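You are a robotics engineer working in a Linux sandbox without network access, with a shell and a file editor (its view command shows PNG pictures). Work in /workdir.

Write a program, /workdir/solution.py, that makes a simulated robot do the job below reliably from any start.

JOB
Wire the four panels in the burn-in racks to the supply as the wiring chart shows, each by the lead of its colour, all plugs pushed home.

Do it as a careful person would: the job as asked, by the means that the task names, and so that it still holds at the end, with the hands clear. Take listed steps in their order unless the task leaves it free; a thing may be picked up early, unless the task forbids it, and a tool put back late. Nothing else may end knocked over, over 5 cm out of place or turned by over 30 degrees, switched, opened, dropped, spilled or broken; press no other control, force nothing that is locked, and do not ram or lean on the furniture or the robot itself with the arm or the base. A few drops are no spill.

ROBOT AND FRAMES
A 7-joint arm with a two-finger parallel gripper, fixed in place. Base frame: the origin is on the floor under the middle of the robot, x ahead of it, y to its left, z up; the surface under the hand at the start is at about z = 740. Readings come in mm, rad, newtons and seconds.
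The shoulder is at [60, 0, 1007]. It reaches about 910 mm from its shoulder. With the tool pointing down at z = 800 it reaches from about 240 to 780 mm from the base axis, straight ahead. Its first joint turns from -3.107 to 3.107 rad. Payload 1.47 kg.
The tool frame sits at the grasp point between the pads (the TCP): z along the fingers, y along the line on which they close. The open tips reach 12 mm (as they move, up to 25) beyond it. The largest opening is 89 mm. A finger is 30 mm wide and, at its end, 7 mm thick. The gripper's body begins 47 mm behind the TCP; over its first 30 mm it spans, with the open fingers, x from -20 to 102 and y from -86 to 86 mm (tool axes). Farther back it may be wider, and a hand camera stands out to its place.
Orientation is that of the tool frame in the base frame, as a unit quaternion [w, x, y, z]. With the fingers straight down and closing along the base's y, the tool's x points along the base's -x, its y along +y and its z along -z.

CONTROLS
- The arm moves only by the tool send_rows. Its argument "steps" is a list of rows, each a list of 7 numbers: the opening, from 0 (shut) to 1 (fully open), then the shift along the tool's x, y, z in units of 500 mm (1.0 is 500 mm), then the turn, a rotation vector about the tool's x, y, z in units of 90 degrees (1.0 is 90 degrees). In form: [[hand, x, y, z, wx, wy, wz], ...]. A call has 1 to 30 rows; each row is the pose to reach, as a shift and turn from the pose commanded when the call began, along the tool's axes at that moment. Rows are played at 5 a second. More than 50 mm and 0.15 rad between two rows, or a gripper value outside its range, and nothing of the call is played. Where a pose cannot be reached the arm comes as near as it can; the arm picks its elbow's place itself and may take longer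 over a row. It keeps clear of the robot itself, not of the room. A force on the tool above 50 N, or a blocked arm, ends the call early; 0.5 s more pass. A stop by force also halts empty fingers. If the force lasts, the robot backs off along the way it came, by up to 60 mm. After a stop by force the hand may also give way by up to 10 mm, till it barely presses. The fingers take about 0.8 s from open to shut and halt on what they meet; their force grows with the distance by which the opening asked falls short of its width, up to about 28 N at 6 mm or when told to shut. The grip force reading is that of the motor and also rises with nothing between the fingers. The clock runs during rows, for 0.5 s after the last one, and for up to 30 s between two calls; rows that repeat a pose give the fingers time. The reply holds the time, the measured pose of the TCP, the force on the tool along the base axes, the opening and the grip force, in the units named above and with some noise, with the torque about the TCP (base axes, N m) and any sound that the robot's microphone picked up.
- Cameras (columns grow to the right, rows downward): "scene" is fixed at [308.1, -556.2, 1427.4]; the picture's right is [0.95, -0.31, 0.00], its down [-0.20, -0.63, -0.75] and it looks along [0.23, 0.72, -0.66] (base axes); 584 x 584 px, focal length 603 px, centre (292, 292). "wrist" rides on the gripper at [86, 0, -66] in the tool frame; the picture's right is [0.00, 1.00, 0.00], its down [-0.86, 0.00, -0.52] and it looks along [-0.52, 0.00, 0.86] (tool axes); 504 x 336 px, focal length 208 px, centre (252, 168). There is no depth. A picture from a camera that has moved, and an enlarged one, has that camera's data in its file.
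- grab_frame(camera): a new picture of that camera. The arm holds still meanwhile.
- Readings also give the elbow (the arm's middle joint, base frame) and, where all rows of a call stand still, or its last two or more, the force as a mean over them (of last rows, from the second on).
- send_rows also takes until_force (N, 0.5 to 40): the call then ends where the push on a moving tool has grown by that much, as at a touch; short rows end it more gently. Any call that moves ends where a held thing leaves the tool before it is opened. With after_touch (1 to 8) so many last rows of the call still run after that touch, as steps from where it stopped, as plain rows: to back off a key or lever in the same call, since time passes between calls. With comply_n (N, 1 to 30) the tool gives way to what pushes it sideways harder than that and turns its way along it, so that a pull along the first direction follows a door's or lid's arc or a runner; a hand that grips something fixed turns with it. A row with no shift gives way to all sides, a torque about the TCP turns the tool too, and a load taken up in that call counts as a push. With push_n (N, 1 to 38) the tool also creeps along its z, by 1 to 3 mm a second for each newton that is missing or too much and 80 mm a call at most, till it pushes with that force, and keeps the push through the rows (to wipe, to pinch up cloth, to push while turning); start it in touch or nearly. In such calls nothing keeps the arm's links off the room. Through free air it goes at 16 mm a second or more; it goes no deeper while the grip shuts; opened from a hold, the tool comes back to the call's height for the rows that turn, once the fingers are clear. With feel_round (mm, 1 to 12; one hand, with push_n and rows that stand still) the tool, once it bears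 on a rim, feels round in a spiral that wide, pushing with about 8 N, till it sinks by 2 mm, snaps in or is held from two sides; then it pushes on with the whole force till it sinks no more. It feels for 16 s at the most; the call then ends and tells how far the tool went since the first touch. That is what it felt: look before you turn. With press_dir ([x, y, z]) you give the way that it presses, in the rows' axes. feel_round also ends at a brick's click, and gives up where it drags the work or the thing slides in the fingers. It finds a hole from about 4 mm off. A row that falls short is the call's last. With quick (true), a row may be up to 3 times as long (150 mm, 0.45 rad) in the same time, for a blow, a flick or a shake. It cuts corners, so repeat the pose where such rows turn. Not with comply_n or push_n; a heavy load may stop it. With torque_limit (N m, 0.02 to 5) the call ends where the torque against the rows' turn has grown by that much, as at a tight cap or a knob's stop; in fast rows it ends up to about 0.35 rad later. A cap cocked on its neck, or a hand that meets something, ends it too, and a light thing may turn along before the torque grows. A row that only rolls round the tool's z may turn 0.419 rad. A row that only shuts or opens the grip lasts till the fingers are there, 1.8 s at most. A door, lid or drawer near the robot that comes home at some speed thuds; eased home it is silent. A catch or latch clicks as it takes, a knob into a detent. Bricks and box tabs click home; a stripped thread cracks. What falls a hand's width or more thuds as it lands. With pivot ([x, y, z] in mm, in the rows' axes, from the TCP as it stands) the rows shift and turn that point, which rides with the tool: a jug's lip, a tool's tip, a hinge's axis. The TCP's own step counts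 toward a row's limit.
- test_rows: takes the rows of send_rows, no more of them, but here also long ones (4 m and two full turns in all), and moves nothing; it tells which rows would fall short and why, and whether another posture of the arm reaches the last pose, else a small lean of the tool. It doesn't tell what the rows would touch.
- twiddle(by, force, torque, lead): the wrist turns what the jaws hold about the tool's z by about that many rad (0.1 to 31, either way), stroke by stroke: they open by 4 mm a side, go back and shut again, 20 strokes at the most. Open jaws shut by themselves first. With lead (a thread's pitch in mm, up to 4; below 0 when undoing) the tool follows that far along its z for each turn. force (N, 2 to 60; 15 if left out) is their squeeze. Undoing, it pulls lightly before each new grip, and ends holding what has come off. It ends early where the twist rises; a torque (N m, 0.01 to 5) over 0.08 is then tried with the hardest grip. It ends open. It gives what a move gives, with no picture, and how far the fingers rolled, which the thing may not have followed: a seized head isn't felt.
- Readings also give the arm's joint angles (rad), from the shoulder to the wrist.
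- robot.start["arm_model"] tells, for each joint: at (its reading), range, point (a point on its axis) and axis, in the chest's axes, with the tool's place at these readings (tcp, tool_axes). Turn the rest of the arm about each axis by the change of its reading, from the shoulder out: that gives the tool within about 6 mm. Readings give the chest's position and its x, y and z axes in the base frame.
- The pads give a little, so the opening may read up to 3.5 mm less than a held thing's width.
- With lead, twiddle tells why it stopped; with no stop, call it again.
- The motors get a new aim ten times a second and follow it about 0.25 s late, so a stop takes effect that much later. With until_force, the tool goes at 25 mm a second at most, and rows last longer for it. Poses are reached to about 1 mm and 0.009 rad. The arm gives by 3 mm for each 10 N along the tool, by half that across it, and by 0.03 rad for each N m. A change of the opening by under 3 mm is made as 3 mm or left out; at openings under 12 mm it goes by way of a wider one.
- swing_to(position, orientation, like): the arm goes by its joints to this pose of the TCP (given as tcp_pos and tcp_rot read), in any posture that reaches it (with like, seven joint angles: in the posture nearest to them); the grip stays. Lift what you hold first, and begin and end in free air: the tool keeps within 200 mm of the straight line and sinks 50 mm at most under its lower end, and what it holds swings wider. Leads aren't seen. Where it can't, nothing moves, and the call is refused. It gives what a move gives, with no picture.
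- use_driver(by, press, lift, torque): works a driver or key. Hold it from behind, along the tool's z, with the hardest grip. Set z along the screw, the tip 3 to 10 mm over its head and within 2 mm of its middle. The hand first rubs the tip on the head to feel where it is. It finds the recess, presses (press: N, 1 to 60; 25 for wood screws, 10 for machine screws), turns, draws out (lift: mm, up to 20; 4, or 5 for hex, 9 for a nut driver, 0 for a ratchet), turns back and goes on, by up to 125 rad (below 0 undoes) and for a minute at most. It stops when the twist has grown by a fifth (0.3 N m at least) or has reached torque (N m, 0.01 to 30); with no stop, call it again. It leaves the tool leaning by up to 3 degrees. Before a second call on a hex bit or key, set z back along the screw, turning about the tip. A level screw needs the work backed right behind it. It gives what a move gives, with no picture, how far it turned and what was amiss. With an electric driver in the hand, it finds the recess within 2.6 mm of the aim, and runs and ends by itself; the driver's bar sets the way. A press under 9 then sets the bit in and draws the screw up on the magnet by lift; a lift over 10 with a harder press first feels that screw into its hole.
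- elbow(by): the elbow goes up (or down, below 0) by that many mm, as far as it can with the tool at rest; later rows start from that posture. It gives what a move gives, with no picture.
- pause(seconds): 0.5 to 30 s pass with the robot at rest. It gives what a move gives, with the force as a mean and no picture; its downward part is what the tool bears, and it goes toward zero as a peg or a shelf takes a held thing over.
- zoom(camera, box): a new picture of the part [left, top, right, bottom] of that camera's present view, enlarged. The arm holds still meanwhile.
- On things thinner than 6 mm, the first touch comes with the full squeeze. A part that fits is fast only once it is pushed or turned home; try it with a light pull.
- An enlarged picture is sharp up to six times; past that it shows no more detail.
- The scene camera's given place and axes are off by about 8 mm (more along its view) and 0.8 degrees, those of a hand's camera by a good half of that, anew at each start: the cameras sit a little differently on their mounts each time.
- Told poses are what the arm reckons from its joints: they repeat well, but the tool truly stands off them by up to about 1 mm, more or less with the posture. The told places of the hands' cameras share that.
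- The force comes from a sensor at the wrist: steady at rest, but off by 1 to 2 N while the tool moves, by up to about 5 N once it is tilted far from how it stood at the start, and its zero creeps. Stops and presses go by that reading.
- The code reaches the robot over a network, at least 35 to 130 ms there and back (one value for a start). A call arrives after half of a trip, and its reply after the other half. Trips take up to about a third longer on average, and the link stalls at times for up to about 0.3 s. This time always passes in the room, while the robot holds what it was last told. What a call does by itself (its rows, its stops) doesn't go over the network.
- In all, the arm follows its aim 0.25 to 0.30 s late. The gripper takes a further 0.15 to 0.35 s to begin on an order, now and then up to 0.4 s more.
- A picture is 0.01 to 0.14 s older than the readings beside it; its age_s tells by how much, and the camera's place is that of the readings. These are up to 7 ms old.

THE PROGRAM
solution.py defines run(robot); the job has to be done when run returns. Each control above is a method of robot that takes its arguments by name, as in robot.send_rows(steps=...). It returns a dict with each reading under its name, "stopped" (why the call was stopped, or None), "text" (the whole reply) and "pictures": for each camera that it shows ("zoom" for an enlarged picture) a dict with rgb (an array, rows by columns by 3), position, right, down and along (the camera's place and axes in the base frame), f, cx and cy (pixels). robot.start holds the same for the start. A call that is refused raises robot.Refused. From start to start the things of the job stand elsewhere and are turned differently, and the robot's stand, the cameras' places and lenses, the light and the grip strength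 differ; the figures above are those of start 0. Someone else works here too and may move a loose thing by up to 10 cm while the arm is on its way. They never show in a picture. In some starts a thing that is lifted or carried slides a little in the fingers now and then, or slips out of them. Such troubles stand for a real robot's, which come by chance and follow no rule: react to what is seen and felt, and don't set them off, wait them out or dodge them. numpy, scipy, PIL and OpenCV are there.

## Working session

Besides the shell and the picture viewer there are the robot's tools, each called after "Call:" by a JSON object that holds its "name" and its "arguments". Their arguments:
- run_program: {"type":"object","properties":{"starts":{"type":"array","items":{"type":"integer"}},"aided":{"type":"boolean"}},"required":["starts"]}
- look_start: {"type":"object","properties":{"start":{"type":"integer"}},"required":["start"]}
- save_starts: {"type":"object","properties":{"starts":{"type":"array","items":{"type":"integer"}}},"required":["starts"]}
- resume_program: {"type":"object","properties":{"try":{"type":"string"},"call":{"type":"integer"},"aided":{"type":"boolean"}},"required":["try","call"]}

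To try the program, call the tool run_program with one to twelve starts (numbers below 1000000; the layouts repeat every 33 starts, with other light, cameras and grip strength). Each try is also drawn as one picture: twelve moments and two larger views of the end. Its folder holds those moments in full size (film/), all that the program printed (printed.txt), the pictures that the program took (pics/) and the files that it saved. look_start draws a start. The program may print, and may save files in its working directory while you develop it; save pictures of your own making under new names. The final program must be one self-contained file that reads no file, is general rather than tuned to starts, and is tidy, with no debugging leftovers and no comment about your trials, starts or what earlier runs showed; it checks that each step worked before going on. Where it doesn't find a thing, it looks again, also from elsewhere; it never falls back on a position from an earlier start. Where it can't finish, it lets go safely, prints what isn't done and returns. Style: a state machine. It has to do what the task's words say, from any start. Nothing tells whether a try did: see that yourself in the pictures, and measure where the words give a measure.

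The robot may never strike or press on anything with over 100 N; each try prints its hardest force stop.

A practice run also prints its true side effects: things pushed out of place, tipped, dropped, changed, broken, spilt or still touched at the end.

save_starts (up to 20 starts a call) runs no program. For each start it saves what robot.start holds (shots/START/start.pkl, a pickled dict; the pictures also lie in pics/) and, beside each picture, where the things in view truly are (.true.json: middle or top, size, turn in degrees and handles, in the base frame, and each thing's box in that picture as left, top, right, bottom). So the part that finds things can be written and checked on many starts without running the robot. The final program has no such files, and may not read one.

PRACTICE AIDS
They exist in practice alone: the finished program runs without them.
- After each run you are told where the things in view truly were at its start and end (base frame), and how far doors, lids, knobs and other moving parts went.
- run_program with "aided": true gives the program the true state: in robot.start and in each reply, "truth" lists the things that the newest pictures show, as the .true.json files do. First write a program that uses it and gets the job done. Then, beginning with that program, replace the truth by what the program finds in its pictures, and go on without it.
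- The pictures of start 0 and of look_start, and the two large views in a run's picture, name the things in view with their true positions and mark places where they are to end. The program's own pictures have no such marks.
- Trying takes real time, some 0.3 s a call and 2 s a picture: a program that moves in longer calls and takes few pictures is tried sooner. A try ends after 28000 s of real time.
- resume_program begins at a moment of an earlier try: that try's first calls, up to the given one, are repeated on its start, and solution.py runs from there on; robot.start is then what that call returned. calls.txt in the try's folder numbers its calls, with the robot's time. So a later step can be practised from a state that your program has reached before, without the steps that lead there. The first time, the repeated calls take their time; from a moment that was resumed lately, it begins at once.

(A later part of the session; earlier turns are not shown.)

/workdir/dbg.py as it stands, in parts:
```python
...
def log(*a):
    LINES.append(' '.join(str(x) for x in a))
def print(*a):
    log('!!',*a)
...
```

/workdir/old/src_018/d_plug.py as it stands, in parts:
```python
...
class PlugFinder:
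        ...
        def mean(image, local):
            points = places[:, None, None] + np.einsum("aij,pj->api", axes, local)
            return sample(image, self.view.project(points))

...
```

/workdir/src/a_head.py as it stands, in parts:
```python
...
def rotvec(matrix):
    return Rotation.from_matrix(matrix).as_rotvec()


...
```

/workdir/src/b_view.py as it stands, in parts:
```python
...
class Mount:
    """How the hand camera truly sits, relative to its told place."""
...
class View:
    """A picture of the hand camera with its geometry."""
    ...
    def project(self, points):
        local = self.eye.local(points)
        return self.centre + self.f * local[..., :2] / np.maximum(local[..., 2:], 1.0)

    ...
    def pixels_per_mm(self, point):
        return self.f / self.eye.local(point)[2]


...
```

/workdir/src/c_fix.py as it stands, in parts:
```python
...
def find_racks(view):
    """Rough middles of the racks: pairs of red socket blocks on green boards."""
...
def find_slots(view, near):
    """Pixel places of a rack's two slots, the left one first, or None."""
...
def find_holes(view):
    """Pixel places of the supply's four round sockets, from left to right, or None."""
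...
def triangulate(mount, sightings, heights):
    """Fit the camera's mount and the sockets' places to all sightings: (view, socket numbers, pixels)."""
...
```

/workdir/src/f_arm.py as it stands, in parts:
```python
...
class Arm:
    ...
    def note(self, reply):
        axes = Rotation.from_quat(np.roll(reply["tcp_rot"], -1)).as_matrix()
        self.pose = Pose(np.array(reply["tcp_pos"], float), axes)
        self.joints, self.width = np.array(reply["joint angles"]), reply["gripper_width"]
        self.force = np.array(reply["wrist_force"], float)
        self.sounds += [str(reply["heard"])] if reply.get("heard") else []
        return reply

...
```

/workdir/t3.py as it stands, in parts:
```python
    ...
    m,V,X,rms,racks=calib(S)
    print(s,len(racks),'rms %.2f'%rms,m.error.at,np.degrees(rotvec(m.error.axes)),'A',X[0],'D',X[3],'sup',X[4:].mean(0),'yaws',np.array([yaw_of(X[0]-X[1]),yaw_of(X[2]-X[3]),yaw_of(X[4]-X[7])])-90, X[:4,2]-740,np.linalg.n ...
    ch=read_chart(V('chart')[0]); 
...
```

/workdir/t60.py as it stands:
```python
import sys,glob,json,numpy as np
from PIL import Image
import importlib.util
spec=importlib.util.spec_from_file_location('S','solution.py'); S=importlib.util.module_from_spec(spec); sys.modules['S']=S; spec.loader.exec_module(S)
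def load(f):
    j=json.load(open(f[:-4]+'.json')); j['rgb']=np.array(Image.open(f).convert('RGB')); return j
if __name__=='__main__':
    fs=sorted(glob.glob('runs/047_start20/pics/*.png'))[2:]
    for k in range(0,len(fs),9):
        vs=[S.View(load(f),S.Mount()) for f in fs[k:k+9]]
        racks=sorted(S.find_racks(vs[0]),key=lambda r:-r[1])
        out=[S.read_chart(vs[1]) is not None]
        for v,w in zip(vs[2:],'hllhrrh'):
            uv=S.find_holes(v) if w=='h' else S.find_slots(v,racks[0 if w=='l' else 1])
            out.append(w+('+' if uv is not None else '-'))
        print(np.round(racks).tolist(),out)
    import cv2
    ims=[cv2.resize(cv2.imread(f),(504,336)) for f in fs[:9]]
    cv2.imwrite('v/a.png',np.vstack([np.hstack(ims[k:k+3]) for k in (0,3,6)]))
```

Call:
{"name": "run_program", "arguments": {"starts": [166,57,199,90,234,239], "aided": true}}

```text
start 166: the program ran to its end; ended at 1616 s after 1100 calls; force stops 0; side effects: none; picture: runs/052_start166/film.png
truly, at the start (base frame, mm): red test lead middle [425.0, 108.0, 742.0]; flat red plug middle [464.0, -150.0, 746.0], turned -97.0 degrees; round red plug middle [386.0, 368.0, 746.0], turned 10.0 degrees; yellow test lead middle [495.0, 115.0, 742.0]; flat yellow plug middle [495.0, 376.0, 746.0], turned -136.0 degrees; round yellow plug middle [495.0, -147.0, 746.0], turned 1.0 degrees; blue test lead middle [558.0, -59.0, 742.0]; flat blue plug middle [498.0, -312.0, 746.0], turned -102.0 degrees; round blue plug middle [623.0, 195.0, 746.0], turned -12.0 degrees; white test lead middle [557.0, 95.0, 743.0]; flat white plug middle [567.0, 356.0, 746.0], turned -131.0 degrees; round white plug middle [554.0, -167.0, 746.0], turned -22.0 degrees
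truly, at the end (base frame, mm): red test lead middle [566.0, -108.0, 778.0]; flat red plug middle [685.0, -175.0, 789.0], turned 91.0 degrees; round red plug middle [522.0, 103.0, 746.0], turned -58.0 degrees; yellow test lead middle [598.0, 251.0, 791.0]; flat yellow plug middle [685.0, 435.0, 789.0], turned 91.0 degrees; round yellow plug middle [642.0, 56.0, 780.0], turned 103.0 degrees; blue test lead middle [617.0, -43.0, 764.0]; flat blue plug middle [686.0, -246.0, 794.0], turned 108.0 degrees; round blue plug middle [622.0, 142.0, 746.0], turned -64.0 degrees; white test lead middle [691.0, 248.0, 791.0]; flat white plug middle [686.0, 354.0, 789.0], turned 91.0 degrees; round white plug middle [641.0, 152.0, 780.0], turned -90.0 degrees; wiring chart middle [882.0, 69.0, 908.0], turned -90.0 degrees
done 6 fails [0, 1, 3, 1, 0, 6, 0, 1] calls 1100 clock 1615.7 cpu 90

start 57: the program ran to its end; ended at 736 s after 521 calls; force stops 0; side effects: none; picture: runs/052_start57/film.png
truly, at the start (base frame, mm): red test lead middle [419.0, 86.0, 742.0]; flat red plug middle [460.0, -171.0, 746.0], turned -97.0 degrees; round red plug middle [378.0, 345.0, 746.0], turned 11.0 degrees; yellow test lead middle [566.0, 236.0, 742.0]; round yellow plug middle [584.0, -25.0, 746.0], turned 5.0 degrees; blue test lead middle [540.0, 97.0, 744.0]; flat blue plug middle [529.0, -162.0, 746.0], turned -22.0 degrees; round blue plug middle [564.0, 358.0, 747.0], turned -147.0 degrees; white test lead middle [527.0, 183.0, 742.0]; flat white plug middle [509.0, 441.0, 746.0], turned -91.0 degrees; round white plug middle [548.0, -77.0, 746.0], turned 8.0 degrees
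truly, at the end (base frame, mm): red test lead middle [568.0, -67.0, 785.0]; flat red plug middle [685.0, -125.0, 789.0], turned 90.0 degrees; round red plug middle [642.0, 58.0, 780.0], turned -78.0 degrees; yellow test lead middle [600.0, 303.0, 799.0]; flat yellow plug middle [685.0, 485.0, 789.0], turned 91.0 degrees; round yellow plug middle [642.0, 106.0, 780.0], turned 103.0 degrees; blue test lead middle [596.0, -36.0, 786.0]; flat blue plug middle [685.0, -207.0, 789.0], turned -90.0 degrees; round blue plug middle [642.0, 154.0, 780.0], turned 90.0 degrees; white test lead middle [566.0, 320.0, 783.0]; flat white plug middle [686.0, 403.0, 789.0], turned -89.0 degrees; round white plug middle [642.0, 202.0, 780.0], turned -90.0 degrees
done 8 fails [0, 3, 0, 0, 0, 0, 0, 1] calls 521 clock 735.6 cpu 46

start 199: the program ran to its end; ended at 727 s after 503 calls; force stops 0; side effects: none; picture: runs/052_start199/film.png
truly, at the start (base frame, mm): red test lead middle [425.0, 108.0, 742.0]; flat red plug middle [464.0, -150.0, 746.0], turned -97.0 degrees; round red plug middle [386.0, 368.0, 746.0], turned 10.0 degrees; yellow test lead middle [495.0, 115.0, 742.0]; flat yellow plug middle [495.0, 376.0, 746.0], turned -136.0 degrees; round yellow plug middle [495.0, -147.0, 746.0], turned 1.0 degrees; blue test lead middle [558.0, -59.0, 742.0]; flat blue plug middle [498.0, -312.0, 746.0], turned -102.0 degrees; round blue plug middle [623.0, 195.0, 746.0], turned -12.0 degrees; white test lead middle [557.0, 95.0, 743.0]; flat white plug middle [567.0, 356.0, 746.0], turned -131.0 degrees; round white plug middle [554.0, -167.0, 746.0], turned -22.0 degrees
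truly, at the end (base frame, mm): red test lead middle [566.0, -118.0, 795.0]; flat red plug middle [685.0, -175.0, 789.0], turned 89.0 degrees; round red plug middle [642.0, 8.0, 780.0], turned 75.0 degrees; yellow test lead middle [603.0, 257.0, 790.0]; flat yellow plug middle [685.0, 435.0, 789.0], turned 91.0 degrees; round yellow plug middle [642.0, 56.0, 780.0], turned 95.0 degrees; blue test lead middle [593.0, -89.0, 786.0]; flat blue plug middle [685.0, -257.0, 789.0], turned 90.0 degrees; round blue plug middle [642.0, 104.0, 780.0], turned -90.0 degrees; white test lead middle [573.0, 260.0, 789.0]; flat white plug middle [686.0, 353.0, 789.0], turned 90.0 degrees; round white plug middle [642.0, 152.0, 780.0], turned -90.0 degrees
done 8 fails [0, 1, 1, 0, 0, 1, 0, 1] calls 503 clock 726.8 cpu 41

start 90: the program ran to its end; ended at 1118 s after 770 calls; force stops 0; side effects: none; picture: runs/052_start90/film.png
truly, at the start (base frame, mm): red test lead middle [419.0, 86.0, 742.0]; flat red plug middle [460.0, -171.0, 746.0], turned -97.0 degrees; round red plug middle [378.0, 345.0, 746.0], turned 11.0 degrees; yellow test lead middle [566.0, 236.0, 742.0]; flat yellow plug middle [548.0, 496.0, 746.0], turned -102.0 degrees; round yellow plug middle [584.0, -25.0, 746.0], turned 5.0 degrees; blue test lead middle [540.0, 97.0, 744.0]; flat blue plug middle [529.0, -162.0, 746.0], turned -22.0 degrees; round blue plug middle [564.0, 358.0, 747.0], turned -147.0 degrees; white test lead middle [527.0, 183.0, 742.0]; flat white plug middle [509.0, 441.0, 746.0], turned -91.0 degrees; round white plug middle [548.0, -77.0, 746.0], turned 8.0 degrees
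truly, at the end (base frame, mm): red test lead middle [616.0, 18.0, 801.0]; flat red plug middle [685.0, -124.0, 789.0], turned 90.0 degrees; round red plug middle [642.0, 58.0, 779.0], turned 90.0 degrees; yellow test lead middle [611.0, 288.0, 793.0]; flat yellow plug middle [686.0, 485.0, 789.0], turned 90.0 degrees; round yellow plug middle [642.0, 105.0, 781.0], turned 76.0 degrees; blue test lead middle [624.0, -1.0, 797.0]; flat blue plug middle [685.0, -206.0, 789.0], turned -89.0 degrees; round blue plug middle [642.0, 154.0, 780.0], turned 90.0 degrees; white test lead middle [598.0, 249.0, 791.0]; flat white plug middle [685.0, 403.0, 789.0], turned -90.0 degrees; round white plug middle [642.0, 201.0, 780.0], turned -89.0 degrees
done 8 fails [0, 3, 0, 4, 0, 0, 1, 0] calls 770 clock 1118.3 cpu 71

start 234: the program ran to its end; ended at 773 s after 569 calls; force stops 0; side effects: none; picture: runs/052_start234/film.png
truly, at the start (base frame, mm): red test lead middle [438.0, 209.0, 742.0]; flat red plug middle [437.0, -52.0, 746.0], turned -94.0 degrees; round red plug middle [439.0, 471.0, 746.0], turned 3.0 degrees; yellow test lead middle [447.0, 118.0, 743.0]; flat yellow plug middle [395.0, 370.0, 746.0], turned -75.0 degrees; round yellow plug middle [466.0, -143.0, 746.0], turned 5.0 degrees; blue test lead middle [550.0, 79.0, 742.0]; flat blue plug middle [522.0, -180.0, 746.0], turned -113.0 degrees; round blue plug middle [578.0, 339.0, 746.0], turned -35.0 degrees; white test lead middle [568.0, 326.0, 742.0]; flat white plug middle [515.0, 581.0, 746.0], turned -95.0 degrees; round white plug middle [622.0, 69.0, 746.0], turned 14.0 degrees
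truly, at the end (base frame, mm): red test lead middle [583.0, 48.0, 789.0]; flat red plug middle [685.0, -75.0, 789.0], turned 90.0 degrees; round red plug middle [642.0, 108.0, 780.0], turned 77.0 degrees; yellow test lead middle [603.0, 345.0, 799.0]; flat yellow plug middle [685.0, 535.0, 789.0], turned 91.0 degrees; round yellow plug middle [642.0, 156.0, 780.0], turned 106.0 degrees; blue test lead middle [594.0, 13.0, 788.0]; flat blue plug middle [685.0, -157.0, 790.0], turned 90.0 degrees; round blue plug middle [642.0, 204.0, 780.0], turned -101.0 degrees; white test lead middle [567.0, 363.0, 785.0]; flat white plug middle [685.0, 454.0, 789.0], turned -90.0 degrees; round white plug middle [642.0, 252.0, 780.0], turned -90.0 degrees
done 8 fails [0, 0, 3, 0, 0, 1, 0, 1] calls 569 clock 772.6 cpu 50

start 239: the program ran to its end; ended at 756 s after 548 calls; force stops 0; side effects: none; picture: runs/052_start239/film.png
truly, at the start (base frame, mm): red test lead middle [461.0, 91.0, 742.0]; flat red plug middle [478.0, -169.0, 746.0], turned -102.0 degrees; round red plug middle [443.0, 353.0, 746.0], turned 6.0 degrees; yellow test lead middle [555.0, 288.0, 743.0]; flat yellow plug middle [497.0, 541.0, 746.0], turned -76.0 degrees; round yellow plug middle [614.0, 33.0, 746.0], turned 13.0 degrees; blue test lead middle [563.0, 44.0, 743.0]; flat blue plug middle [542.0, -216.0, 746.0], turned -116.0 degrees; round blue plug middle [585.0, 305.0, 746.0], turned -1.0 degrees; white test lead middle [559.0, 172.0, 743.0]; flat white plug middle [565.0, 431.0, 746.0], turned -122.0 degrees; round white plug middle [563.0, -89.0, 746.0], turned -14.0 degrees
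truly, at the end (base frame, mm): red test lead middle [646.0, -94.0, 789.0]; flat red plug middle [686.0, -123.0, 790.0], turned 90.0 degrees; round red plug middle [642.0, 58.0, 780.0], turned -85.0 degrees; yellow test lead middle [607.0, 297.0, 783.0]; flat yellow plug middle [686.0, 485.0, 789.0], turned -90.0 degrees; round yellow plug middle [642.0, 106.0, 780.0], turned 89.0 degrees; blue test lead middle [596.0, -38.0, 785.0]; flat blue plug middle [685.0, -207.0, 789.0], turned 90.0 degrees; round blue plug middle [642.0, 154.0, 779.0], turned -65.0 degrees; white test lead middle [603.0, 297.0, 780.0]; flat white plug middle [685.0, 403.0, 789.0], turned 90.0 degrees; round white plug middle [642.0, 202.0, 780.0], turned 96.0 degrees
done 8 fails [3, 0, 1, 0, 0, 0, 0, 1] calls 548 clock 756.2 cpu 48
```

```bash
cd /workdir && grep -v "fit#\|width\|block\|^   out.* 0\.\|swing dq\|   to \[" runs/052_start166/log.txt | cut -c1-110 | awk '{printf "%s | ", $0} /release|recover|inspect $/ {print ""}' | sed 's/  */ /g' | cut -c1-900
```

```text
#0 survey | !! chart: A yellow 3, B white 1, C red 4, D blue 2 | mount [-2.6 -0.7 3.7] [array([657.7, 54.4, 778.5]), array([685.4, 433.3, 775.5])] | #35 search yellow lead to channel 3 | #45 locate yellow lead to channel 3 | at [ 495.5 -148.5 746. ] yaw -88 ([495.0, -147.0, 746.0], 1.0) 12.0 tilt 0 | #51 grasp | shut 11.7 tips 1.0 | #60 carry | #65 insert | press [-1.7 0.4 1.2] [-0.1 0.3 -0.1] True | #75 release | 
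#77 locate blue lead to channel 2 | at [623.2 193.6 746. ] yaw 78 ([623.0, 195.0, 746.0], -12.0) 12.0 tilt None | #84 tow blue lead to channel 2 | pinch [581.9 18.8 765.8] plug [623.2 193.6 746. ] | pinched 3.1 [581.6 18.9 765.9] 28.0 | #105 search blue lead to channel 2 | #111 locate blue lead to channel 2 | at [543.5 70.3 746. ] yaw 2 ([544.0, 72.0, 746.0], -89.0) 12.0 tilt 0 | #119 grasp | shut 12.0 tips 0.9 | #131 carry | #135 insert | press [-2.3 -0.1 0.9] [0. 0.1 0.2] True | #145 release | 
#147 locate white lead to channel 1 | crowded | at [ 552.5 -165.8 746.5] yaw -76 ([553.0, -164.0, 747.0], -128.0) 12.0 tilt None | #154 grasp | shut 12.0 tips 4.3 | #164 lay_down | lay [ 500. -146.1 746. ] -85 3 | #171 locate white lead to channel 1 | at [ 494.2 -147.6 746.5] yaw -81 ([494.0, -144.0, 747.0], -168.0) 12.0 tilt 0 | #177 grasp | !! grasp: the plug has moved | #182 recover | 
#185 locate red lead to channel 4 | at [386.4 366.3 746. ] yaw 100 ([386.0, 368.0, 746.0], 10.0) 12.0 tilt 0 | #193 grasp | shut 11.7 tips 0.5 | #202 carry | #208 insert | press [-4.2 0.4 1. ] [0. 0.2 0.1] True | #217 release | 
#219 locate white lead to channel 1 | at [ 494.2 -147.1 746.9] yaw -81 ([494.0, -144.0, 747.0], -168.0) 12.0 tilt 0 | #226 tow white lead to channel 1 | pinch [513.1 -1.2 765.8] plug [ 494.2 -147.1 746.9] | pinched 3.6 [512.9 -1.2 765.1] 28.7 | #245 search white lead to channel 1 | #250 locate white lead to channel 1 | crowded | at [471.9 -58.1 746. ] yaw -21 ([472.0, -57.0, 746.0], -112.0) 12.0 tilt 0 | #256 grasp | shut 12.0 tips 3.9 | #266 carry | #271 insert | press [-7.7 -0.1 1.8] [-0.2 0.2 -0.1] False | felt [-4. -0.2 1.6] [0. 0.2 0.3] [] | press2 [ 0.2 -0.3 1.7] [0. 0.4 0.3] True | #287 release | 
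#289 locate yellow lead to panel A | at [497.4 351.1 746. ] yaw 78 ([496.0, 351.0, 746.0], -85.0) 15.0 tilt 55 | #297 grasp | shut 15.1 tips 1.2 | #310 carry | #318 insert | press [-0.9 -0.4 -0.9] [ 0.1 -0. 0.1] True | #330 release | 
#332 locate white lead to panel B | at [565. 250.6 746. ] yaw -86 ([562.0, 254.0, 746.0], -171.0) 15.0 tilt 55 | #342 grasp | !! grasp: the plug has moved | #349 recover | 
#352 locate blue lead to panel D | at [ 518.3 -194.8 747.5] yaw -57 ([517.0, -192.0, 747.0], -148.0) 12.0 tilt 55 | #362 grasp | shut 12.0 tips 1.1 | #372 carry | #379 insert | press [ 1.7 -1. 0.4] [0.2 0. 0. ] True | #393 release | 
#395 locate white lead to panel B | at [562.4 253.2 746. ] yaw 93 ([562.0, 254.0, 746.0], 76.0) 15.0 tilt 55 | #405 grasp | shut 15.1 tips 1.5 | #423 tow white lead to panel B | pinch [557.5 75.4 801.2] plug [562.4 253.2 746. ] | pinched 2.9 [557.1 75.8 801.5] 27.7 | #446 search white lead to panel B | #451 locate white lead to panel B | at [578.4 150.6 746. ] yaw 101 ([578.0, 151.0, 746.0], 31.0) 15.0 tilt None | #458 tow white lead to panel B | pinch [519. 110.7 790.5] plug [578.4 150.6 746. ] | pinched 2.9 [519.4 110.7 790.6] 27.6 | #478 search white lead to panel B | #484 locate white lead to panel B | at [622.4 75.4 749.9] yaw 5 ([619.0, 77.0, 750.0], -85.0) 12.0 tilt None | #490 tow white lead to panel B | pinch [562.3 152.1 793.2] plug [622.4 75.4 749.9] | pinched 2.9 [562.4 152.5 792.9] 28.2 | !! tow: the lead does not come freely | #503 recover | 
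#506 locate red lead to panel C | at [ 457.8 -119.5 746. ] yaw -67 ([458.0, -117.0, 746.0], -177.0) 15.0 tilt None | #515 grasp | shut 14.8 tips 0.5 | #527 lay_down | lay [ 500. -315.2 746. ] -104 3 | #535 locate red lead to panel C | at [ 500.6 -314.7 746. ] yaw -101 ([501.0, -313.0, 746.0], -157.0) 15.0 tilt 65 | #545 grasp | shut 14.8 tips 1.3 | #559 carry | #567 insert | press [-0.1 -0.3 -0.1] [-0.3 0.3 -0.2] True | #579 release | 
#581 search white lead to panel B | #587 locate white lead to panel B | at [616.9 65.2 749.3] yaw 32 ([613.0, 65.0, 749.0], -59.0) 12.0 tilt None | #593 tow white lead to panel B | pinch [470.9 49.9 765.8] plug [616.9 65.2 749.3] | pinched 3.1 [471.5 49.9 766. ] 28.1 | #613 search white lead to panel B | #619 locate white lead to panel B | at [498.6 110.6 746. ] yaw -42 ([497.0, 113.0, 747.0], -133.0) 15.0 tilt 55 | #625 tow white lead to panel B | pinch [418.8 230.3 765.8] plug [498.6 110.6 746. ] | pinched 3.6 [418.2 230.5 765.6] 27.6 | #645 search white lead to panel B | #651 locate white lead to panel B | at [418.9 175.8 748.6] yaw -79 ([418.0, 178.0, 748.0], -170.0) 15.0 tilt 55 | #657 grasp | shut 18.5 tips 4.1 | shut 17.9 tips 4.1 | shut 15.1 tips 5.1 | #672 carry | #680 insert | press [ 1.2 -0.4 0.2] [0.2 0.2 0.1] True | #693 release | 
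#695 inspect | 
 out yellow lead to channel 3 2.4739195989312117 [642.0, 56.0, 780.0] | !! inspect: the yellow lead to channel 3 is not home | out blue lead to channel 2 1.5091270430517352 [642.0, 104.0, 780.0] | !! inspect: the blue lead to channel 2 is not home | out red lead to channel 4 2.7506734586380017 [642.0, 8.0, 780.0] | !! inspect: the red lead to channel 4 is not home | out yellow lead to panel A 1.092114667235819 [685.0, 435.0, 789.0] | #757 regrasp yellow lead to channel 3 | out yellow lead to channel 3 2.516257007632802 [642.0, 56.0, 780.0] | shut 11.7 tips 32.3 | press [-2.7 0.7 -0.6] [0.2 0.2 0.1] False | #781 release | 
#783 regrasp blue lead to channel 2 | out blue lead to channel 2 1.5457029543215897 [642.0, 104.0, 780.0] | shut 11.7 tips 32.7 | press [-0.9 0.1 -0.6] [ 0.1 0.2 -0.1] False | #811 release | 
#813 regrasp red lead to channel 4 | out red lead to channel 4 2.7797899306563747 [642.0, 8.0, 780.0] | shut 11.7 tips 33.4 | press [-2. 0.8 -1.1] [0.1 0.1 0.1] False | #839 release | 
#841 inspect | 
 out yellow lead to channel 3 2.323002929398275 [642.0, 56.0, 780.0] | !! inspect: the yellow lead to channel 3 is not home | out red lead to channel 4 2.9130720535560393 [642.0, 8.0, 779.0] | !! inspect: the red lead to channel 4 is not home | out yellow lead to panel A 1.1832695134461348 [685.0, 435.0, 789.0] | out red lead to panel C 1.5372239153160763 [685.0, -175.0, 789.0] | #898 regrasp yellow lead to channel 3 | out yellow lead to channel 3 2.12338544358166 [642.0, 56.0, 780.0] | shut 11.7 tips 32.7 | press [-2.2 0.5 -0.5] [-0.1 0. -0.1] False | #926 release | 
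#928 regrasp red lead to channel 4 | out red lead to channel 4 2.884901517813652 [642.0, 8.0, 779.0] | shut 11.7 tips 33.7 | press [-2.9 0.9 -0. ] [-0.1 0.1 -0.1] False | #954 release | 
#956 inspect | 
 out yellow lead to channel 3 2.1337991636162688 [642.0, 56.0, 780.0] | out blue lead to channel 2 1.2411722767399374 [642.0, 104.0, 780.0] | out red lead to channel 4 2.855275933598654 [642.0, 8.0, 780.0] | !! inspect: the red lead to channel 4 is not home | out yellow lead to panel A 1.3393174836437538 [685.0, 435.0, 789.0] | #1005 regrasp red lead to channel 4 | out red lead to channel 4 2.7883834205391573 [642.0, 8.0, 780.0] | shut 11.7 tips 34.4 | #1027 insert | press [-2.8 0.7 0.4] [-0. -0.1 0.2] False | #1033 ['the tool went since the first touch: [0.1, 0.5, 0.3]'] [ 0. 0.6 -0. 1.8 -0. 0.8 0. ] | felt [-2.8 0.8 0.7] [-1.1 -0.2 0.1] [] | press2 [-1.5 0.9 -0. ] [-1.1 0.2 -0.1] False | !! insert: the plug did not snap in | #1043 recover | 
 #1045 heard pop [0.1, -0.5, 0.8] | #1050 lay_down | lay [520. 103.6 746. ] 120 3 | #1057 heard pop, pop [0.2, -0.5, 0.7] | #1061 inspect | 
 out yellow lead to channel 3 2.1858904053237045 [642.0, 56.0, 780.0] | out blue lead to channel 2 inf [622.0, 142.0, 746.0] | !! inspect: the blue lead to channel 2 is not home | out yellow lead to panel A 1.3219835051550035 [685.0, 435.0, 789.0] | !! CAP | 
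```

View /workdir/runs/052_start166/film.png

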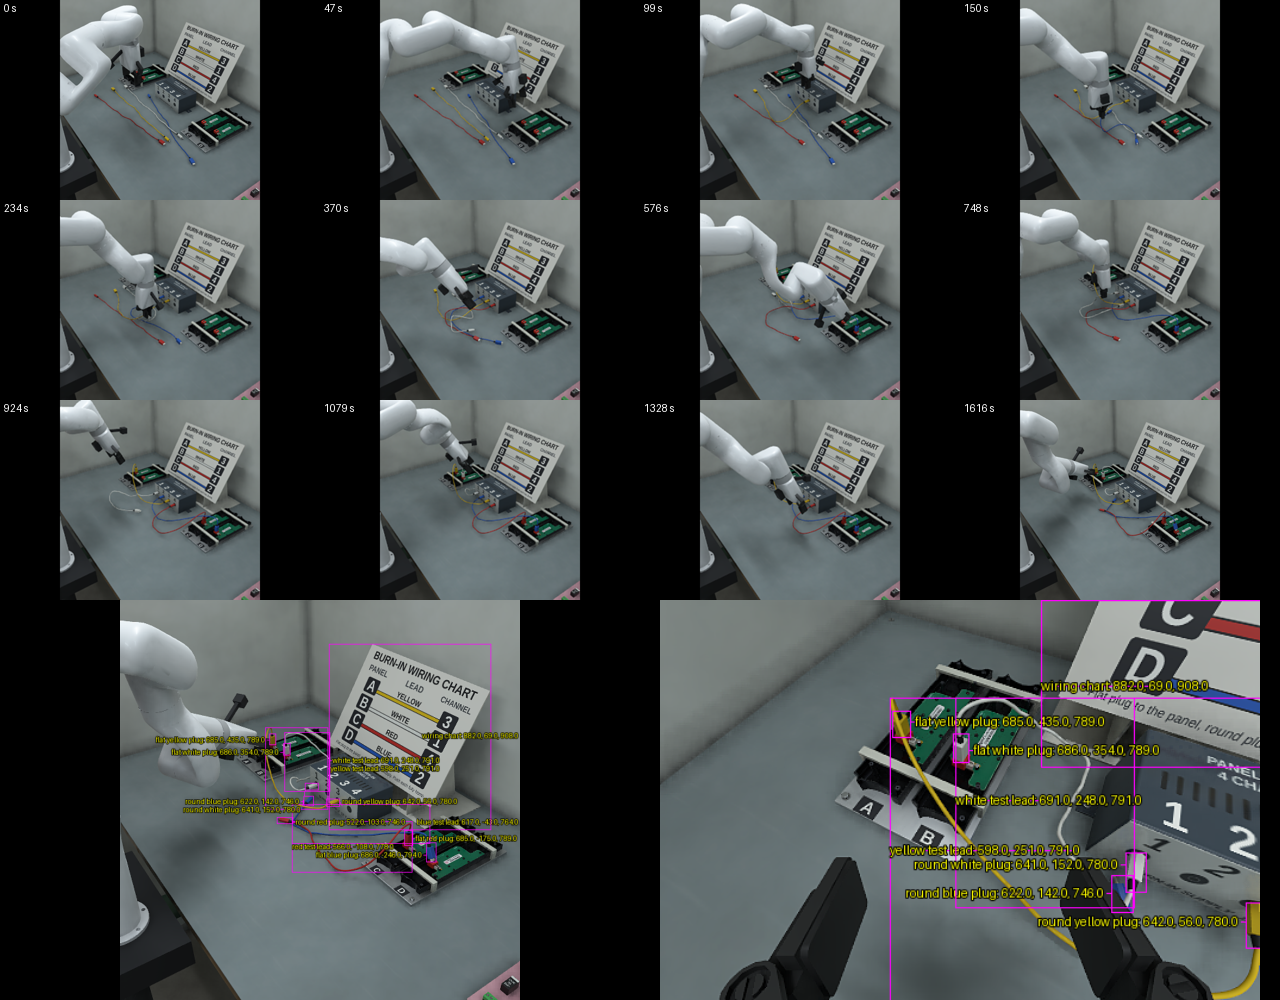

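```bash
cd /workdir && cat > t74.py <<'E'
import glob,re,numpy as np
np.set_printoptions(precision=1,suppress=True,linewidth=200)
E=[]
for f in sorted(glob.glob('runs/0[3-5]*_start*/log.txt')):
    for l in open(f):
        if l.strip().startswith('mount'):
            x=np.array([float(a) for a in re.findall(r'-?\d+\.\d*',l)])
            if len(x)!=9: break
            e=np.r_[(x[3]-655+25)%50-25,(x[4]-106+25)%50-25,x[5]-780,(x[6]-685.5+25)%50-25,(x[7]-485+25)%50-25,x[8]-775.5]
            E.append(e)
            if abs(e[0])>1.2 or f>'runs/049': print(f[5:-8].ljust(14),x[:3],e)
            break
E=np.array(E); print(len(E),E.mean(0),E.std(0))
E
python3 t74.py; cat t62.py | head -50; grep -n "survey\|triangulate" dbg.py
```

```text
031_start14    [ 1.7  3.1 -1.5] [-1.2  0.  -0.7 -1.8 -0.9 -0.4]
031_start16    [ 1.9  3.4 -7.7] [ 1.9  0.7 -1.3  2.1  1.5 -1.1]
031_start6     [ 1.4 -6.   4.5] [ 1.2  0.6 -0.5  0.7  0.8 -0.2]
032_start77    [ -3.6   0.9 -10.4] [-1.5  4.3  2.5 -5.   4.8  1.7]
038_start0     [ 2.6  3.2 -7.8] [ 1.4 -0.1 -0.5  1.7  0.5 -0.2]
038_start12    [2.6 2.4 2.3] [ 1.2  0.7 -0.5  0.4  1.4 -0.4]
038_start7     [-3.3 -0.8  2.3] [ 1.4 -1.3 -1.   1.  -0.4 -0.5]
039_start102   [ 4.8 -1.6 -0.1] [ 1.2  1.9 -2.3  0.1  2.8 -0.4]
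039_start113   [ 1.5 -3.1 -0.3] [ 1.2  0.1  0.4  0.2  0.9 -0.4]
039_start114   [ 1.8 -1.8  4.4] [-1.5 -0.3 -0.7 -1.7 -0.2 -0.9]
044_start107   [-1.6  5.3  0.1] [ 2.1 -0.6 -2.3  0.8 -0.4 -1.5]
044_start132   [3.2 1.5 0.4] [1.2 0.6 1.1 0.7 1.2 0.5]
046_start150   [-0.6  0.8 -8.1] [ 1.7  1.5 -0.4  0.6  0.8  0.7]
049_start165   [-1.2  5.7 -2. ] [ 0.4  0.2 -1.  -0.7 -0.4 -0.2]
049_start166   [-1.4 -1.6  4.7] [ 1.9 -1.6 -2.3  1.5 -0.4 -2.6]
049_start167   [-0.1  0.6 -1.3] [-0.8 -0.7  0.7 -0.5 -0.8 -0.4]
049_start169   [-2.1  0.3 -2.8] [-0.2  0.2 -0.4  0.1  0.8 -0.1]
049_start170   [0.5 5.1 2.2] [ 1.3 -0.3  0.4  1.1  0.3  0.2]
049_start171   [-0.3  2.4  5.9] [-0.7 -0.8  1.1  0.1 -0.2  1.3]
049_start20    [ 0.2  0.2 -1.6] [ 0.  -0.9  0.3  0.4 -0.8  0. ]
049_start53    [ 2.8 -3.5 -1.7] [ 0.4  0.5  0.1  0.4  1.3 -0.9]
049_start54    [-3.1  1.8 -6.8] [ 0.2 -0.9 -0.4 -0.3 -0.3 -0.9]
049_start57    [1.8 0.5 0.1] [ 0.1 -2.5 -1.7  1.1 -1.1 -1.7]
050_start166   [-0.7 -1.2  3. ] [ 0.6 -2.6 -0.4  0.7 -1.8  0.2]
050_start168   [-3.1  1.4 -8. ] [ 0.2 -0.1 -0.2 -0.9  0.1 -0.1]
050_start206   [-0.6  2.9 -4.8] [-0.3  0.5  0.  -0.5  1.   0.2]
050_start211   [ 2.2 -1.7 -1.9] [-0.5  0.   0.6  0.2  1.1  0.3]
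050_start53    [ 2.7 -3.6 -1.4] [ 0.5  0.6  0.2  0.3  0.8 -0.1]
050_start55    [-3.3  4.5 -5.2] [-0.6 -0.1 -0.3  0.4 -0.5  0.1]
050_start57    [ 2.2  0.8 -1.1] [-0.5 -2.4  0.3  0.7 -1.7 -0.3]
050_start86    [-2.   1.8 -3.6] [-0.1 -1.   0.  -0.1 -0.7 -0.2]
052_start166   [-2.6 -0.7  3.7] [ 2.7 -1.6 -1.5 -0.1 -1.7  0. ]
052_start199   [-2.4 -4.9  7. ] [-0.5 -1.3  0.  -0.2 -1.  -0.1]
052_start234   [ 0.4 -0.7  0.3] [-0.5  1.4 -0.1 -1.2  1.3  0.1]
052_start239   [ 2.6 -3.8  4.1] [ 0.8 -0.4  0.5  0.6  0.2  0. ]
052_start57    [ 1.2  1.4 -0.4] [ 0.8 -1.5 -1.2 -0.1 -2.6 -0.1]
052_start90    [-3.1  1.4  7.5] [ 1.2 -1.1  0.4  1.2 -0.2  0.2]
102 [ 0.2 -0.1 -0.2 -0.1  0.2 -0.2] [0.8 1.  0.9 1.  1.1 0.7]
from t60 import *
import pickle,cv2,collections,sys
C=pickle.load(open('survey.pkl','rb'))
def pert(p,c,rng):
    blur,r,b,gain,noise=c
    x=p['rgb'].astype(np.float32)
    if blur: x=cv2.GaussianBlur(x,(0,0),blur)
    x=x*gain*np.array([r,1,b],np.float32)+noise*rng.normal(size=x.shape).astype(np.float32)
    return dict(p,rgb=np.clip(x,0,255).round().astype(np.uint8))
CONDS={'none':(0,1,1,1,0),'blur warm':(0.8,1.07,0.92,0.85,0),'blur cool':(0.8,0.92,1.07,0.85,0),'bright':(0.4,1,1,1.3,1),'dark noisy':(0.3,1,1,0.7,3),'worse':(1.2,1.1,0.88,0.8,1.5),'worse cool':(1.2,0.9,1.1,1.15,1.5)}
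NOM=np.array([[686,485,775.5],[686,403,775.5],[686,-125,775.5],[686,-207,775.5],[655,202,780],[655,154,780],[655,106,780],[655,58,780]])
class R: pass
def survey(ps):
    m=S.Mount(); vs=[S.View(p,m) for p in ps]; bad=[]
    racks=sorted(S.find_racks(vs[0]),key=lambda r:-r[1])
    if len(racks)!=2: return ['racks'],None
    ch=S.read_chart(vs[1])
    if ch!=[('A','yellow','3'),('B','white','1'),('C','red','4'),('D','blue','2')]: bad.append('chart' if ch is None else 'WRONGCHART')
    sg=[]
    for k,(v,w) in enumerate(zip(vs[2:],'hllhrrh')):
        uv=S.find_holes(v) if w=='h' else S.find_slots(v,racks[0 if w=='l' else 1])
        if uv is None: bad.append(w+str(k))
        else: sg.append((v,{'h':[4,5,6,7],'l':[0,1],'r':[2,3]}[w],uv))
    if any(sum(n[0]==f for _,n,_ in sg)<2 for f in (0,2,4)): return bad+['FAIL'],None
    pl,miss=S.triangulate(m,sg,np.repeat([S.SLOT_HEIGHT,S.HOLE_HEIGHT],4))
    if miss>0.6: bad.append('miss')
    W=S.Wiring.__new__(S.Wiring); W.arm=R()
    try:
        W.list_tasks([('A','yellow','3'),('B','white','1'),('C','red','4'),('D','blue','2')],pl,[v for v,_,_ in sg])
        for t in W.tasks:
            k='ABCD1234'.index(t.name[-1])
            if np.linalg.norm(t.socket.at-pl[k])>1: bad.append('WRONGLABEL')
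    except S.Trouble: bad.append('labels')
    e=pl-NOM; e-=np.round(e.mean(0)/50)*50
    return bad,e
if __name__=='__main__':
    S.print=lambda *a:None
    np.set_printoptions(precision=2,suppress=True,linewidth=200)
    for name in sys.argv[1:] or CONDS:
        rng=np.random.default_rng(0); cnt=collections.defaultdict(list); E=[]
        for s,(d,ps) in sorted(C.items()):
            bad,e=survey([pert(p,CONDS[name],rng) for p in ps])
            for b in bad: cnt[b].append(s)
            if e is not None: E.append(e)
        E=np.array(E)
        print(name,{k:(len(v),v[:6]) for k,v in cnt.items()})
        print('   slots mean',E[:,:4].mean((0,1)),'sd',E[:,:4].std(0).mean(0),'A',E[:,0].mean(0),'D',E[:,3].mean(0),'holes mean',E[:,4:].mean((0,1)),'sd',E[:,4:].std(0).mean(0),flush=True)
59:            if name=='survey' and s.tasks: log('   mount',s.arm.mount.error.at,[t.socket.at for t in s.tasks[::4]])
```

```bash
cd /workdir && cat t60.py | head -20; cat > t75.py <<'E'
from t60 import *
import pickle,sys
np.set_printoptions(precision=2,suppress=True,linewidth=200)
NOM=np.array([[685.5,485,775.5],[685.5,403,775.5],[685.5,-125,775.5],[685.5,-207,775.5],[655,202,780],[655,154,780],[655,106,780],[655,58,780]])
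for rs in sys.argv[1:]:
    L=[p for p in pickle.load(open(f'runs/{rs}/log.pkl','rb')) if p['tag']=='survey']
    calls={c[0]:c for c in pickle.load(open(f'runs/{rs}/calls.pkl','rb'))}
    m=S.Mount(); vs=[S.View(p,m) for p in L]
    racks=sorted(S.find_racks(vs[0]),key=lambda r:-r[1]); sg=[]; ns=[]
    for k,(v,w,p) in enumerate(zip(vs[2:],'hllhrrh',L[2:])):
        uv=S.find_holes(v) if w=='h' else S.find_slots(v,racks[0 if w=='l' else 1])
        if uv is None: print('  none',k,w)
        else: sg.append((v,{'h':[4,5,6,7],'l':[0,1],'r':[2,3]}[w],uv)); ns.append(p)
    pl,miss=S.triangulate(m,sg,np.repeat([S.SLOT_HEIGHT,S.HOLE_HEIGHT],4))
    e=pl-NOM; e-=np.round(e.mean(0)/50)*50
    print(rs,'miss %.2f'%miss,'mount',m.error.at,np.degrees(S.rotvec(m.error.axes)),'\n   L',e[:2].mean(0),'R',e[2:4].mean(0),'H',e[4:].mean(0))
    for (v,n,uv),p in zip(sg,ns):
        r=(v.project(pl[n])-uv)/v.pixels_per_mm(pl[n[0]])
        a,b=calls[p['n']-1][4],calls[p['n']][4]
        print('    ',p['n'],n[0],r.mean(0),'rms %.2f'%r.std(0).max(),'age',p.get('age_s'),calls[p['n']-1][2],np.array(b['tcp_pos'])-np.array(a['tcp_pos']) if 'tcp_pos' in b else list(b)[:8],np.array(a['joint angles']))
E
python3 t75.py 049_start166 050_start166 052_start166 052_start57 052_start234
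```

```text
import sys,glob,json,numpy as np
from PIL import Image
import importlib.util
spec=importlib.util.spec_from_file_location('S','solution.py'); S=importlib.util.module_from_spec(spec); sys.modules['S']=S; spec.loader.exec_module(S)
def load(f):
    j=json.load(open(f[:-4]+'.json')); j['rgb']=np.array(Image.open(f).convert('RGB')); return j
if __name__=='__main__':
    fs=sorted(glob.glob('runs/047_start20/pics/*.png'))[2:]
    for k in range(0,len(fs),9):
        vs=[S.View(load(f),S.Mount()) for f in fs[k:k+9]]
        racks=sorted(S.find_racks(vs[0]),key=lambda r:-r[1])
        out=[S.read_chart(vs[1]) is not None]
        for v,w in zip(vs[2:],'hllhrrh'):
            uv=S.find_holes(v) if w=='h' else S.find_slots(v,racks[0 if w=='l' else 1])
            out.append(w+('+' if uv is not None else '-'))
        print(np.round(racks).tolist(),out)
    import cv2
    ims=[cv2.resize(cv2.imread(f),(504,336)) for f in fs[:9]]
    cv2.imwrite('v/a.png',np.vstack([np.hstack(ims[k:k+3]) for k in (0,3,6)]))
049_start166 miss 0.31 mount [-1.55 -0.01  1.5 ] [ 0.62 -0.07  0.  ] 
   L [ 0.88 -1.63 -0.27] R [ 0.12 -1.65 -0.12] H [ 1.69 -1.54 -0.98]
     10 4 [-0.02 -0.34] rms 0.14 age 0.119 swing_to ['stopped', 'text', '2.00 times; it has an f, cx and cy of its own'] [ 0.2  -0.19 -0.09  2.6  -2.43  0.13  2.49]
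     17 0 [-0.18  0.09] rms 0.18 age 0.116 swing_to ['stopped', 'text', '2.00 times; it has an f, cx and cy of its own'] [ 0.27  0.51  0.15  1.74  1.02  0.58 -1.65]
     22 0 [-0.17  0.14] rms 0.11 age 0.107 swing_to ['stopped', 'text', '2.00 times; it has an f, cx and cy of its own'] [ 0.44  0.56 -0.    1.59  0.33  0.75  2.23]
     25 4 [ 0.37 -0.05] rms 0.24 age 0.106 swing_to ['stopped', 'text', '2.00 times; it has an f, cx and cy of its own'] [ 0.04  0.18 -0.02  2.04  0.2   0.76  2.34]
     27 2 [0.08 0.1 ] rms 0.22 age 0.12 swing_to ['stopped', 'text', '2.00 times; it has an f, cx and cy of its own'] [ 0.    0.45 -0.04  1.78 -0.98  0.92  1.91]
     32 2 [0.08 0.12] rms 0.06 age 0.109 swing_to ['stopped', 'text', '2.00 times; it has an f, cx and cy of its own'] [-0.18  0.46 -0.    1.68 -0.29  0.89 -1.93]
     35 4 [-0.29  0.21] rms 0.27 age 0.118 swing_to ['stopped', 'text', '2.00 times; it has an f, cx and cy of its own'] [ 0.25  0.25  0.02  1.94 -0.24  0.85 -2.02]
050_start166 miss 0.18 mount [-0.69 -1.19  2.96] [ 0.36 -0.27  0.8 ] 
   L [ 0.07 -1.73  0.42] R [-0.14 -1.75 -0.38] H [ 0.96 -2.55 -0.28]
     10 4 [ 0.01 -0.07] rms 0.10 age 0.104 swing_to ['stopped', 'text', '2.00 times; it has an f, cx and cy of its own'] [ 0.2  -0.19 -0.09  2.6  -2.42  0.14  2.48]
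     17 0 [-0.25 -0.15] rms 0.12 age 0.124 swing_to ['stopped', 'text', '2.00 times; it has an f, cx and cy of its own'] [ 0.26  0.51  0.15  1.74  1.03  0.58 -1.65]
     22 0 [-0.24 -0.16] rms 0.03 age 0.135 swing_to ['stopped', 'text', '2.00 times; it has an f, cx and cy of its own'] [ 0.44  0.56 -0.    1.6   0.34  0.74  2.22]
     25 4 [ 0.19 -0.14] rms 0.10 age 0.121 swing_to ['stopped', 'text', '2.00 times; it has an f, cx and cy of its own'] [ 0.02  0.18 -0.    2.04  0.19  0.76  2.34]
     27 2 [-0.01  0.13] rms 0.04 age 0.124 swing_to ['stopped', 'text', '2.00 times; it has an f, cx and cy of its own'] [ 0.01  0.45 -0.06  1.79 -0.98  0.91  1.9 ]
     32 2 [-0.02  0.21] rms 0.06 age 0.122 swing_to ['stopped', 'text', '2.00 times; it has an f, cx and cy of its own'] [-0.19  0.46  0.    1.68 -0.29  0.89 -1.93]
     35 4 [0.05 0.32] rms 0.09 age 0.118 swing_to ['stopped', 'text', '2.00 times; it has an f, cx and cy of its own'] [ 0.25  0.25  0.02  1.94 -0.24  0.85 -2.02]
052_start166 miss 0.41 mount [-2.62 -0.71  3.69] [ 0.46  0.25 -1.17] 
   L [ 0.49 -1.57  0.53] R [-0.36 -1.37 -0.19] H [ 2.29 -1.4  -1.64]
     10 4 [-0.05 -0.16] rms 0.15 age 0.123 swing_to ['stopped', 'text', '2.00 times; it has an f, cx and cy of its own'] [ 0.2  -0.19 -0.1   2.6  -2.4   0.14  2.47]
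     17 0 [-0.26 -0.2 ] rms 0.18 age 0.134 swing_to ['stopped', 'text', '2.00 times; it has an f, cx and cy of its own'] [ 0.26  0.51  0.15  1.74  1.03  0.58 -1.65]
     22 0 [-0.25 -0.18] rms 0.06 age 0.108 swing_to ['stopped', 'text', '2.00 times; it has an f, cx and cy of its own'] [0.44 0.56 0.   1.59 0.33 0.74 2.23]
     25 4 [ 0.44 -0.11] rms 0.20 age 0.128 swing_to ['stopped', 'text', '2.00 times; it has an f, cx and cy of its own'] [ 0.04  0.19 -0.02  2.04  0.2   0.76  2.33]
     27 2 [0.04 0.04] rms 0.03 age 0.107 swing_to ['stopped', 'text', '2.00 times; it has an f, cx and cy of its own'] [ 0.    0.45 -0.04  1.78 -0.99  0.91  1.91]
     32 2 [0.03 0.08] rms 0.04 age 0.105 swing_to ['stopped', 'text', '2.00 times; it has an f, cx and cy of its own'] [-0.18  0.46  0.    1.68 -0.29  0.89 -1.94]
     35 4 [-0.12  0.96] rms 0.13 age 0.131 swing_to ['stopped', 'text', '2.00 times; it has an f, cx and cy of its own'] [ 0.25  0.25  0.02  1.94 -0.24  0.85 -2.02]
052_start57 miss 0.23 mount [ 1.23  1.36 -0.39] [ 0.13 -0.22 -0.26] 
   L [-0.02 -2.55  0.16] R [-0.65 -0.62  0.11] H [ 0.65 -1.37 -1.19]
     9 4 [-0.01 -0.13] rms 0.07 age 0.087 swing_to ['stopped', 'text', '2.00 times; it has an f, cx and cy of its own'] [ 0.29 -0.16 -0.04  2.59 -2.13  0.22  2.31]
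     16 0 [ 0.19 -0.05] rms 0.12 age 0.104 swing_to ['stopped', 'text', '2.00 times; it has an f, cx and cy of its own'] [ 0.36  0.57  0.13  1.65  1.01  0.54 -1.56]
     21 0 [ 0.17 -0.07] rms 0.03 age 0.075 swing_to ['stopped', 'text', '2.00 times; it has an f, cx and cy of its own'] [0.5  0.64 0.01 1.46 0.27 0.77 2.34]
     24 4 [0.17 0.14] rms 0.08 age 0.078 swing_to ['stopped', 'text', '2.00 times; it has an f, cx and cy of its own'] [ 0.13  0.21 -0.01  2.01  0.17  0.75  2.45]
     26 2 [-0.14 -0.03] rms 0.02 age 0.078 swing_to ['stopped', 'text', '2.00 times; it has an f, cx and cy of its own'] [ 0.1   0.47 -0.04  1.75 -0.94  1.    1.95]
     31 2 [-0.14 -0.05] rms 0.02 age 0.082 swing_to ['stopped', 'text', '2.00 times; it has an f, cx and cy of its own'] [-0.09  0.45  0.    1.69 -0.3   0.91 -1.84]
     34 4 [-0.34  0.1 ] rms 0.20 age 0.095 swing_to ['stopped', 'text', '2.00 times; it has an f, cx and cy of its own'] [ 0.34  0.32  0.03  1.84 -0.25  0.9  -1.93]
052_start234 miss 0.05 mount [ 0.4  -0.66  0.32] [ 0.13 -0.08 -0.15] 
   L [-1.14  1.35  0.17] R [-0.46  1.78 -0.14] H [-0.56  1.4  -0.07]
     9 4 [-0.  0.] rms 0.02 age 0.019 swing_to ['stopped', 'text', '2.00 times; it has an f, cx and cy of its own'] [ 0.34 -0.12  0.08  2.57 -1.89  0.32  2.2 ]
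     14 0 [-0.09 -0.06] rms 0.04 age 0.042 swing_to ['stopped', 'text', '2.00 times; it has an f, cx and cy of its own'] [ 0.44  0.65  0.15  1.55  0.93  0.48 -1.44]
     19 0 [-0.08 -0.07] rms 0.01 age 0.044 swing_to ['stopped', 'text', '2.00 times; it has an f, cx and cy of its own'] [0.58 0.74 0.   1.31 0.25 0.81 2.44]
     22 4 [0.01 0.01] rms 0.03 age 0.046 swing_to ['stopped', 'text', '2.00 times; it has an f, cx and cy of its own'] [ 0.24  0.22 -0.02  2.    0.15  0.74  2.57]
     24 2 [0.1  0.02] rms 0.03 age 0.017 swing_to ['stopped', 'text', '2.00 times; it has an f, cx and cy of its own'] [ 0.22  0.48 -0.06  1.73 -0.9   1.07  1.99]
     29 2 [0.1  0.06] rms 0.00 age 0.043 swing_to ['stopped', 'text', '2.00 times; it has an f, cx and cy of its own'] [ 0.    0.43 -0.    1.71 -0.3   0.93 -1.74]
     32 4 [-0.01  0.03] rms 0.03 age 0.034 swing_to ['stopped', 'text', '2.00 times; it has an f, cx and cy of its own'] [ 0.45  0.37  0.    1.75 -0.24  0.95 -1.85]
```

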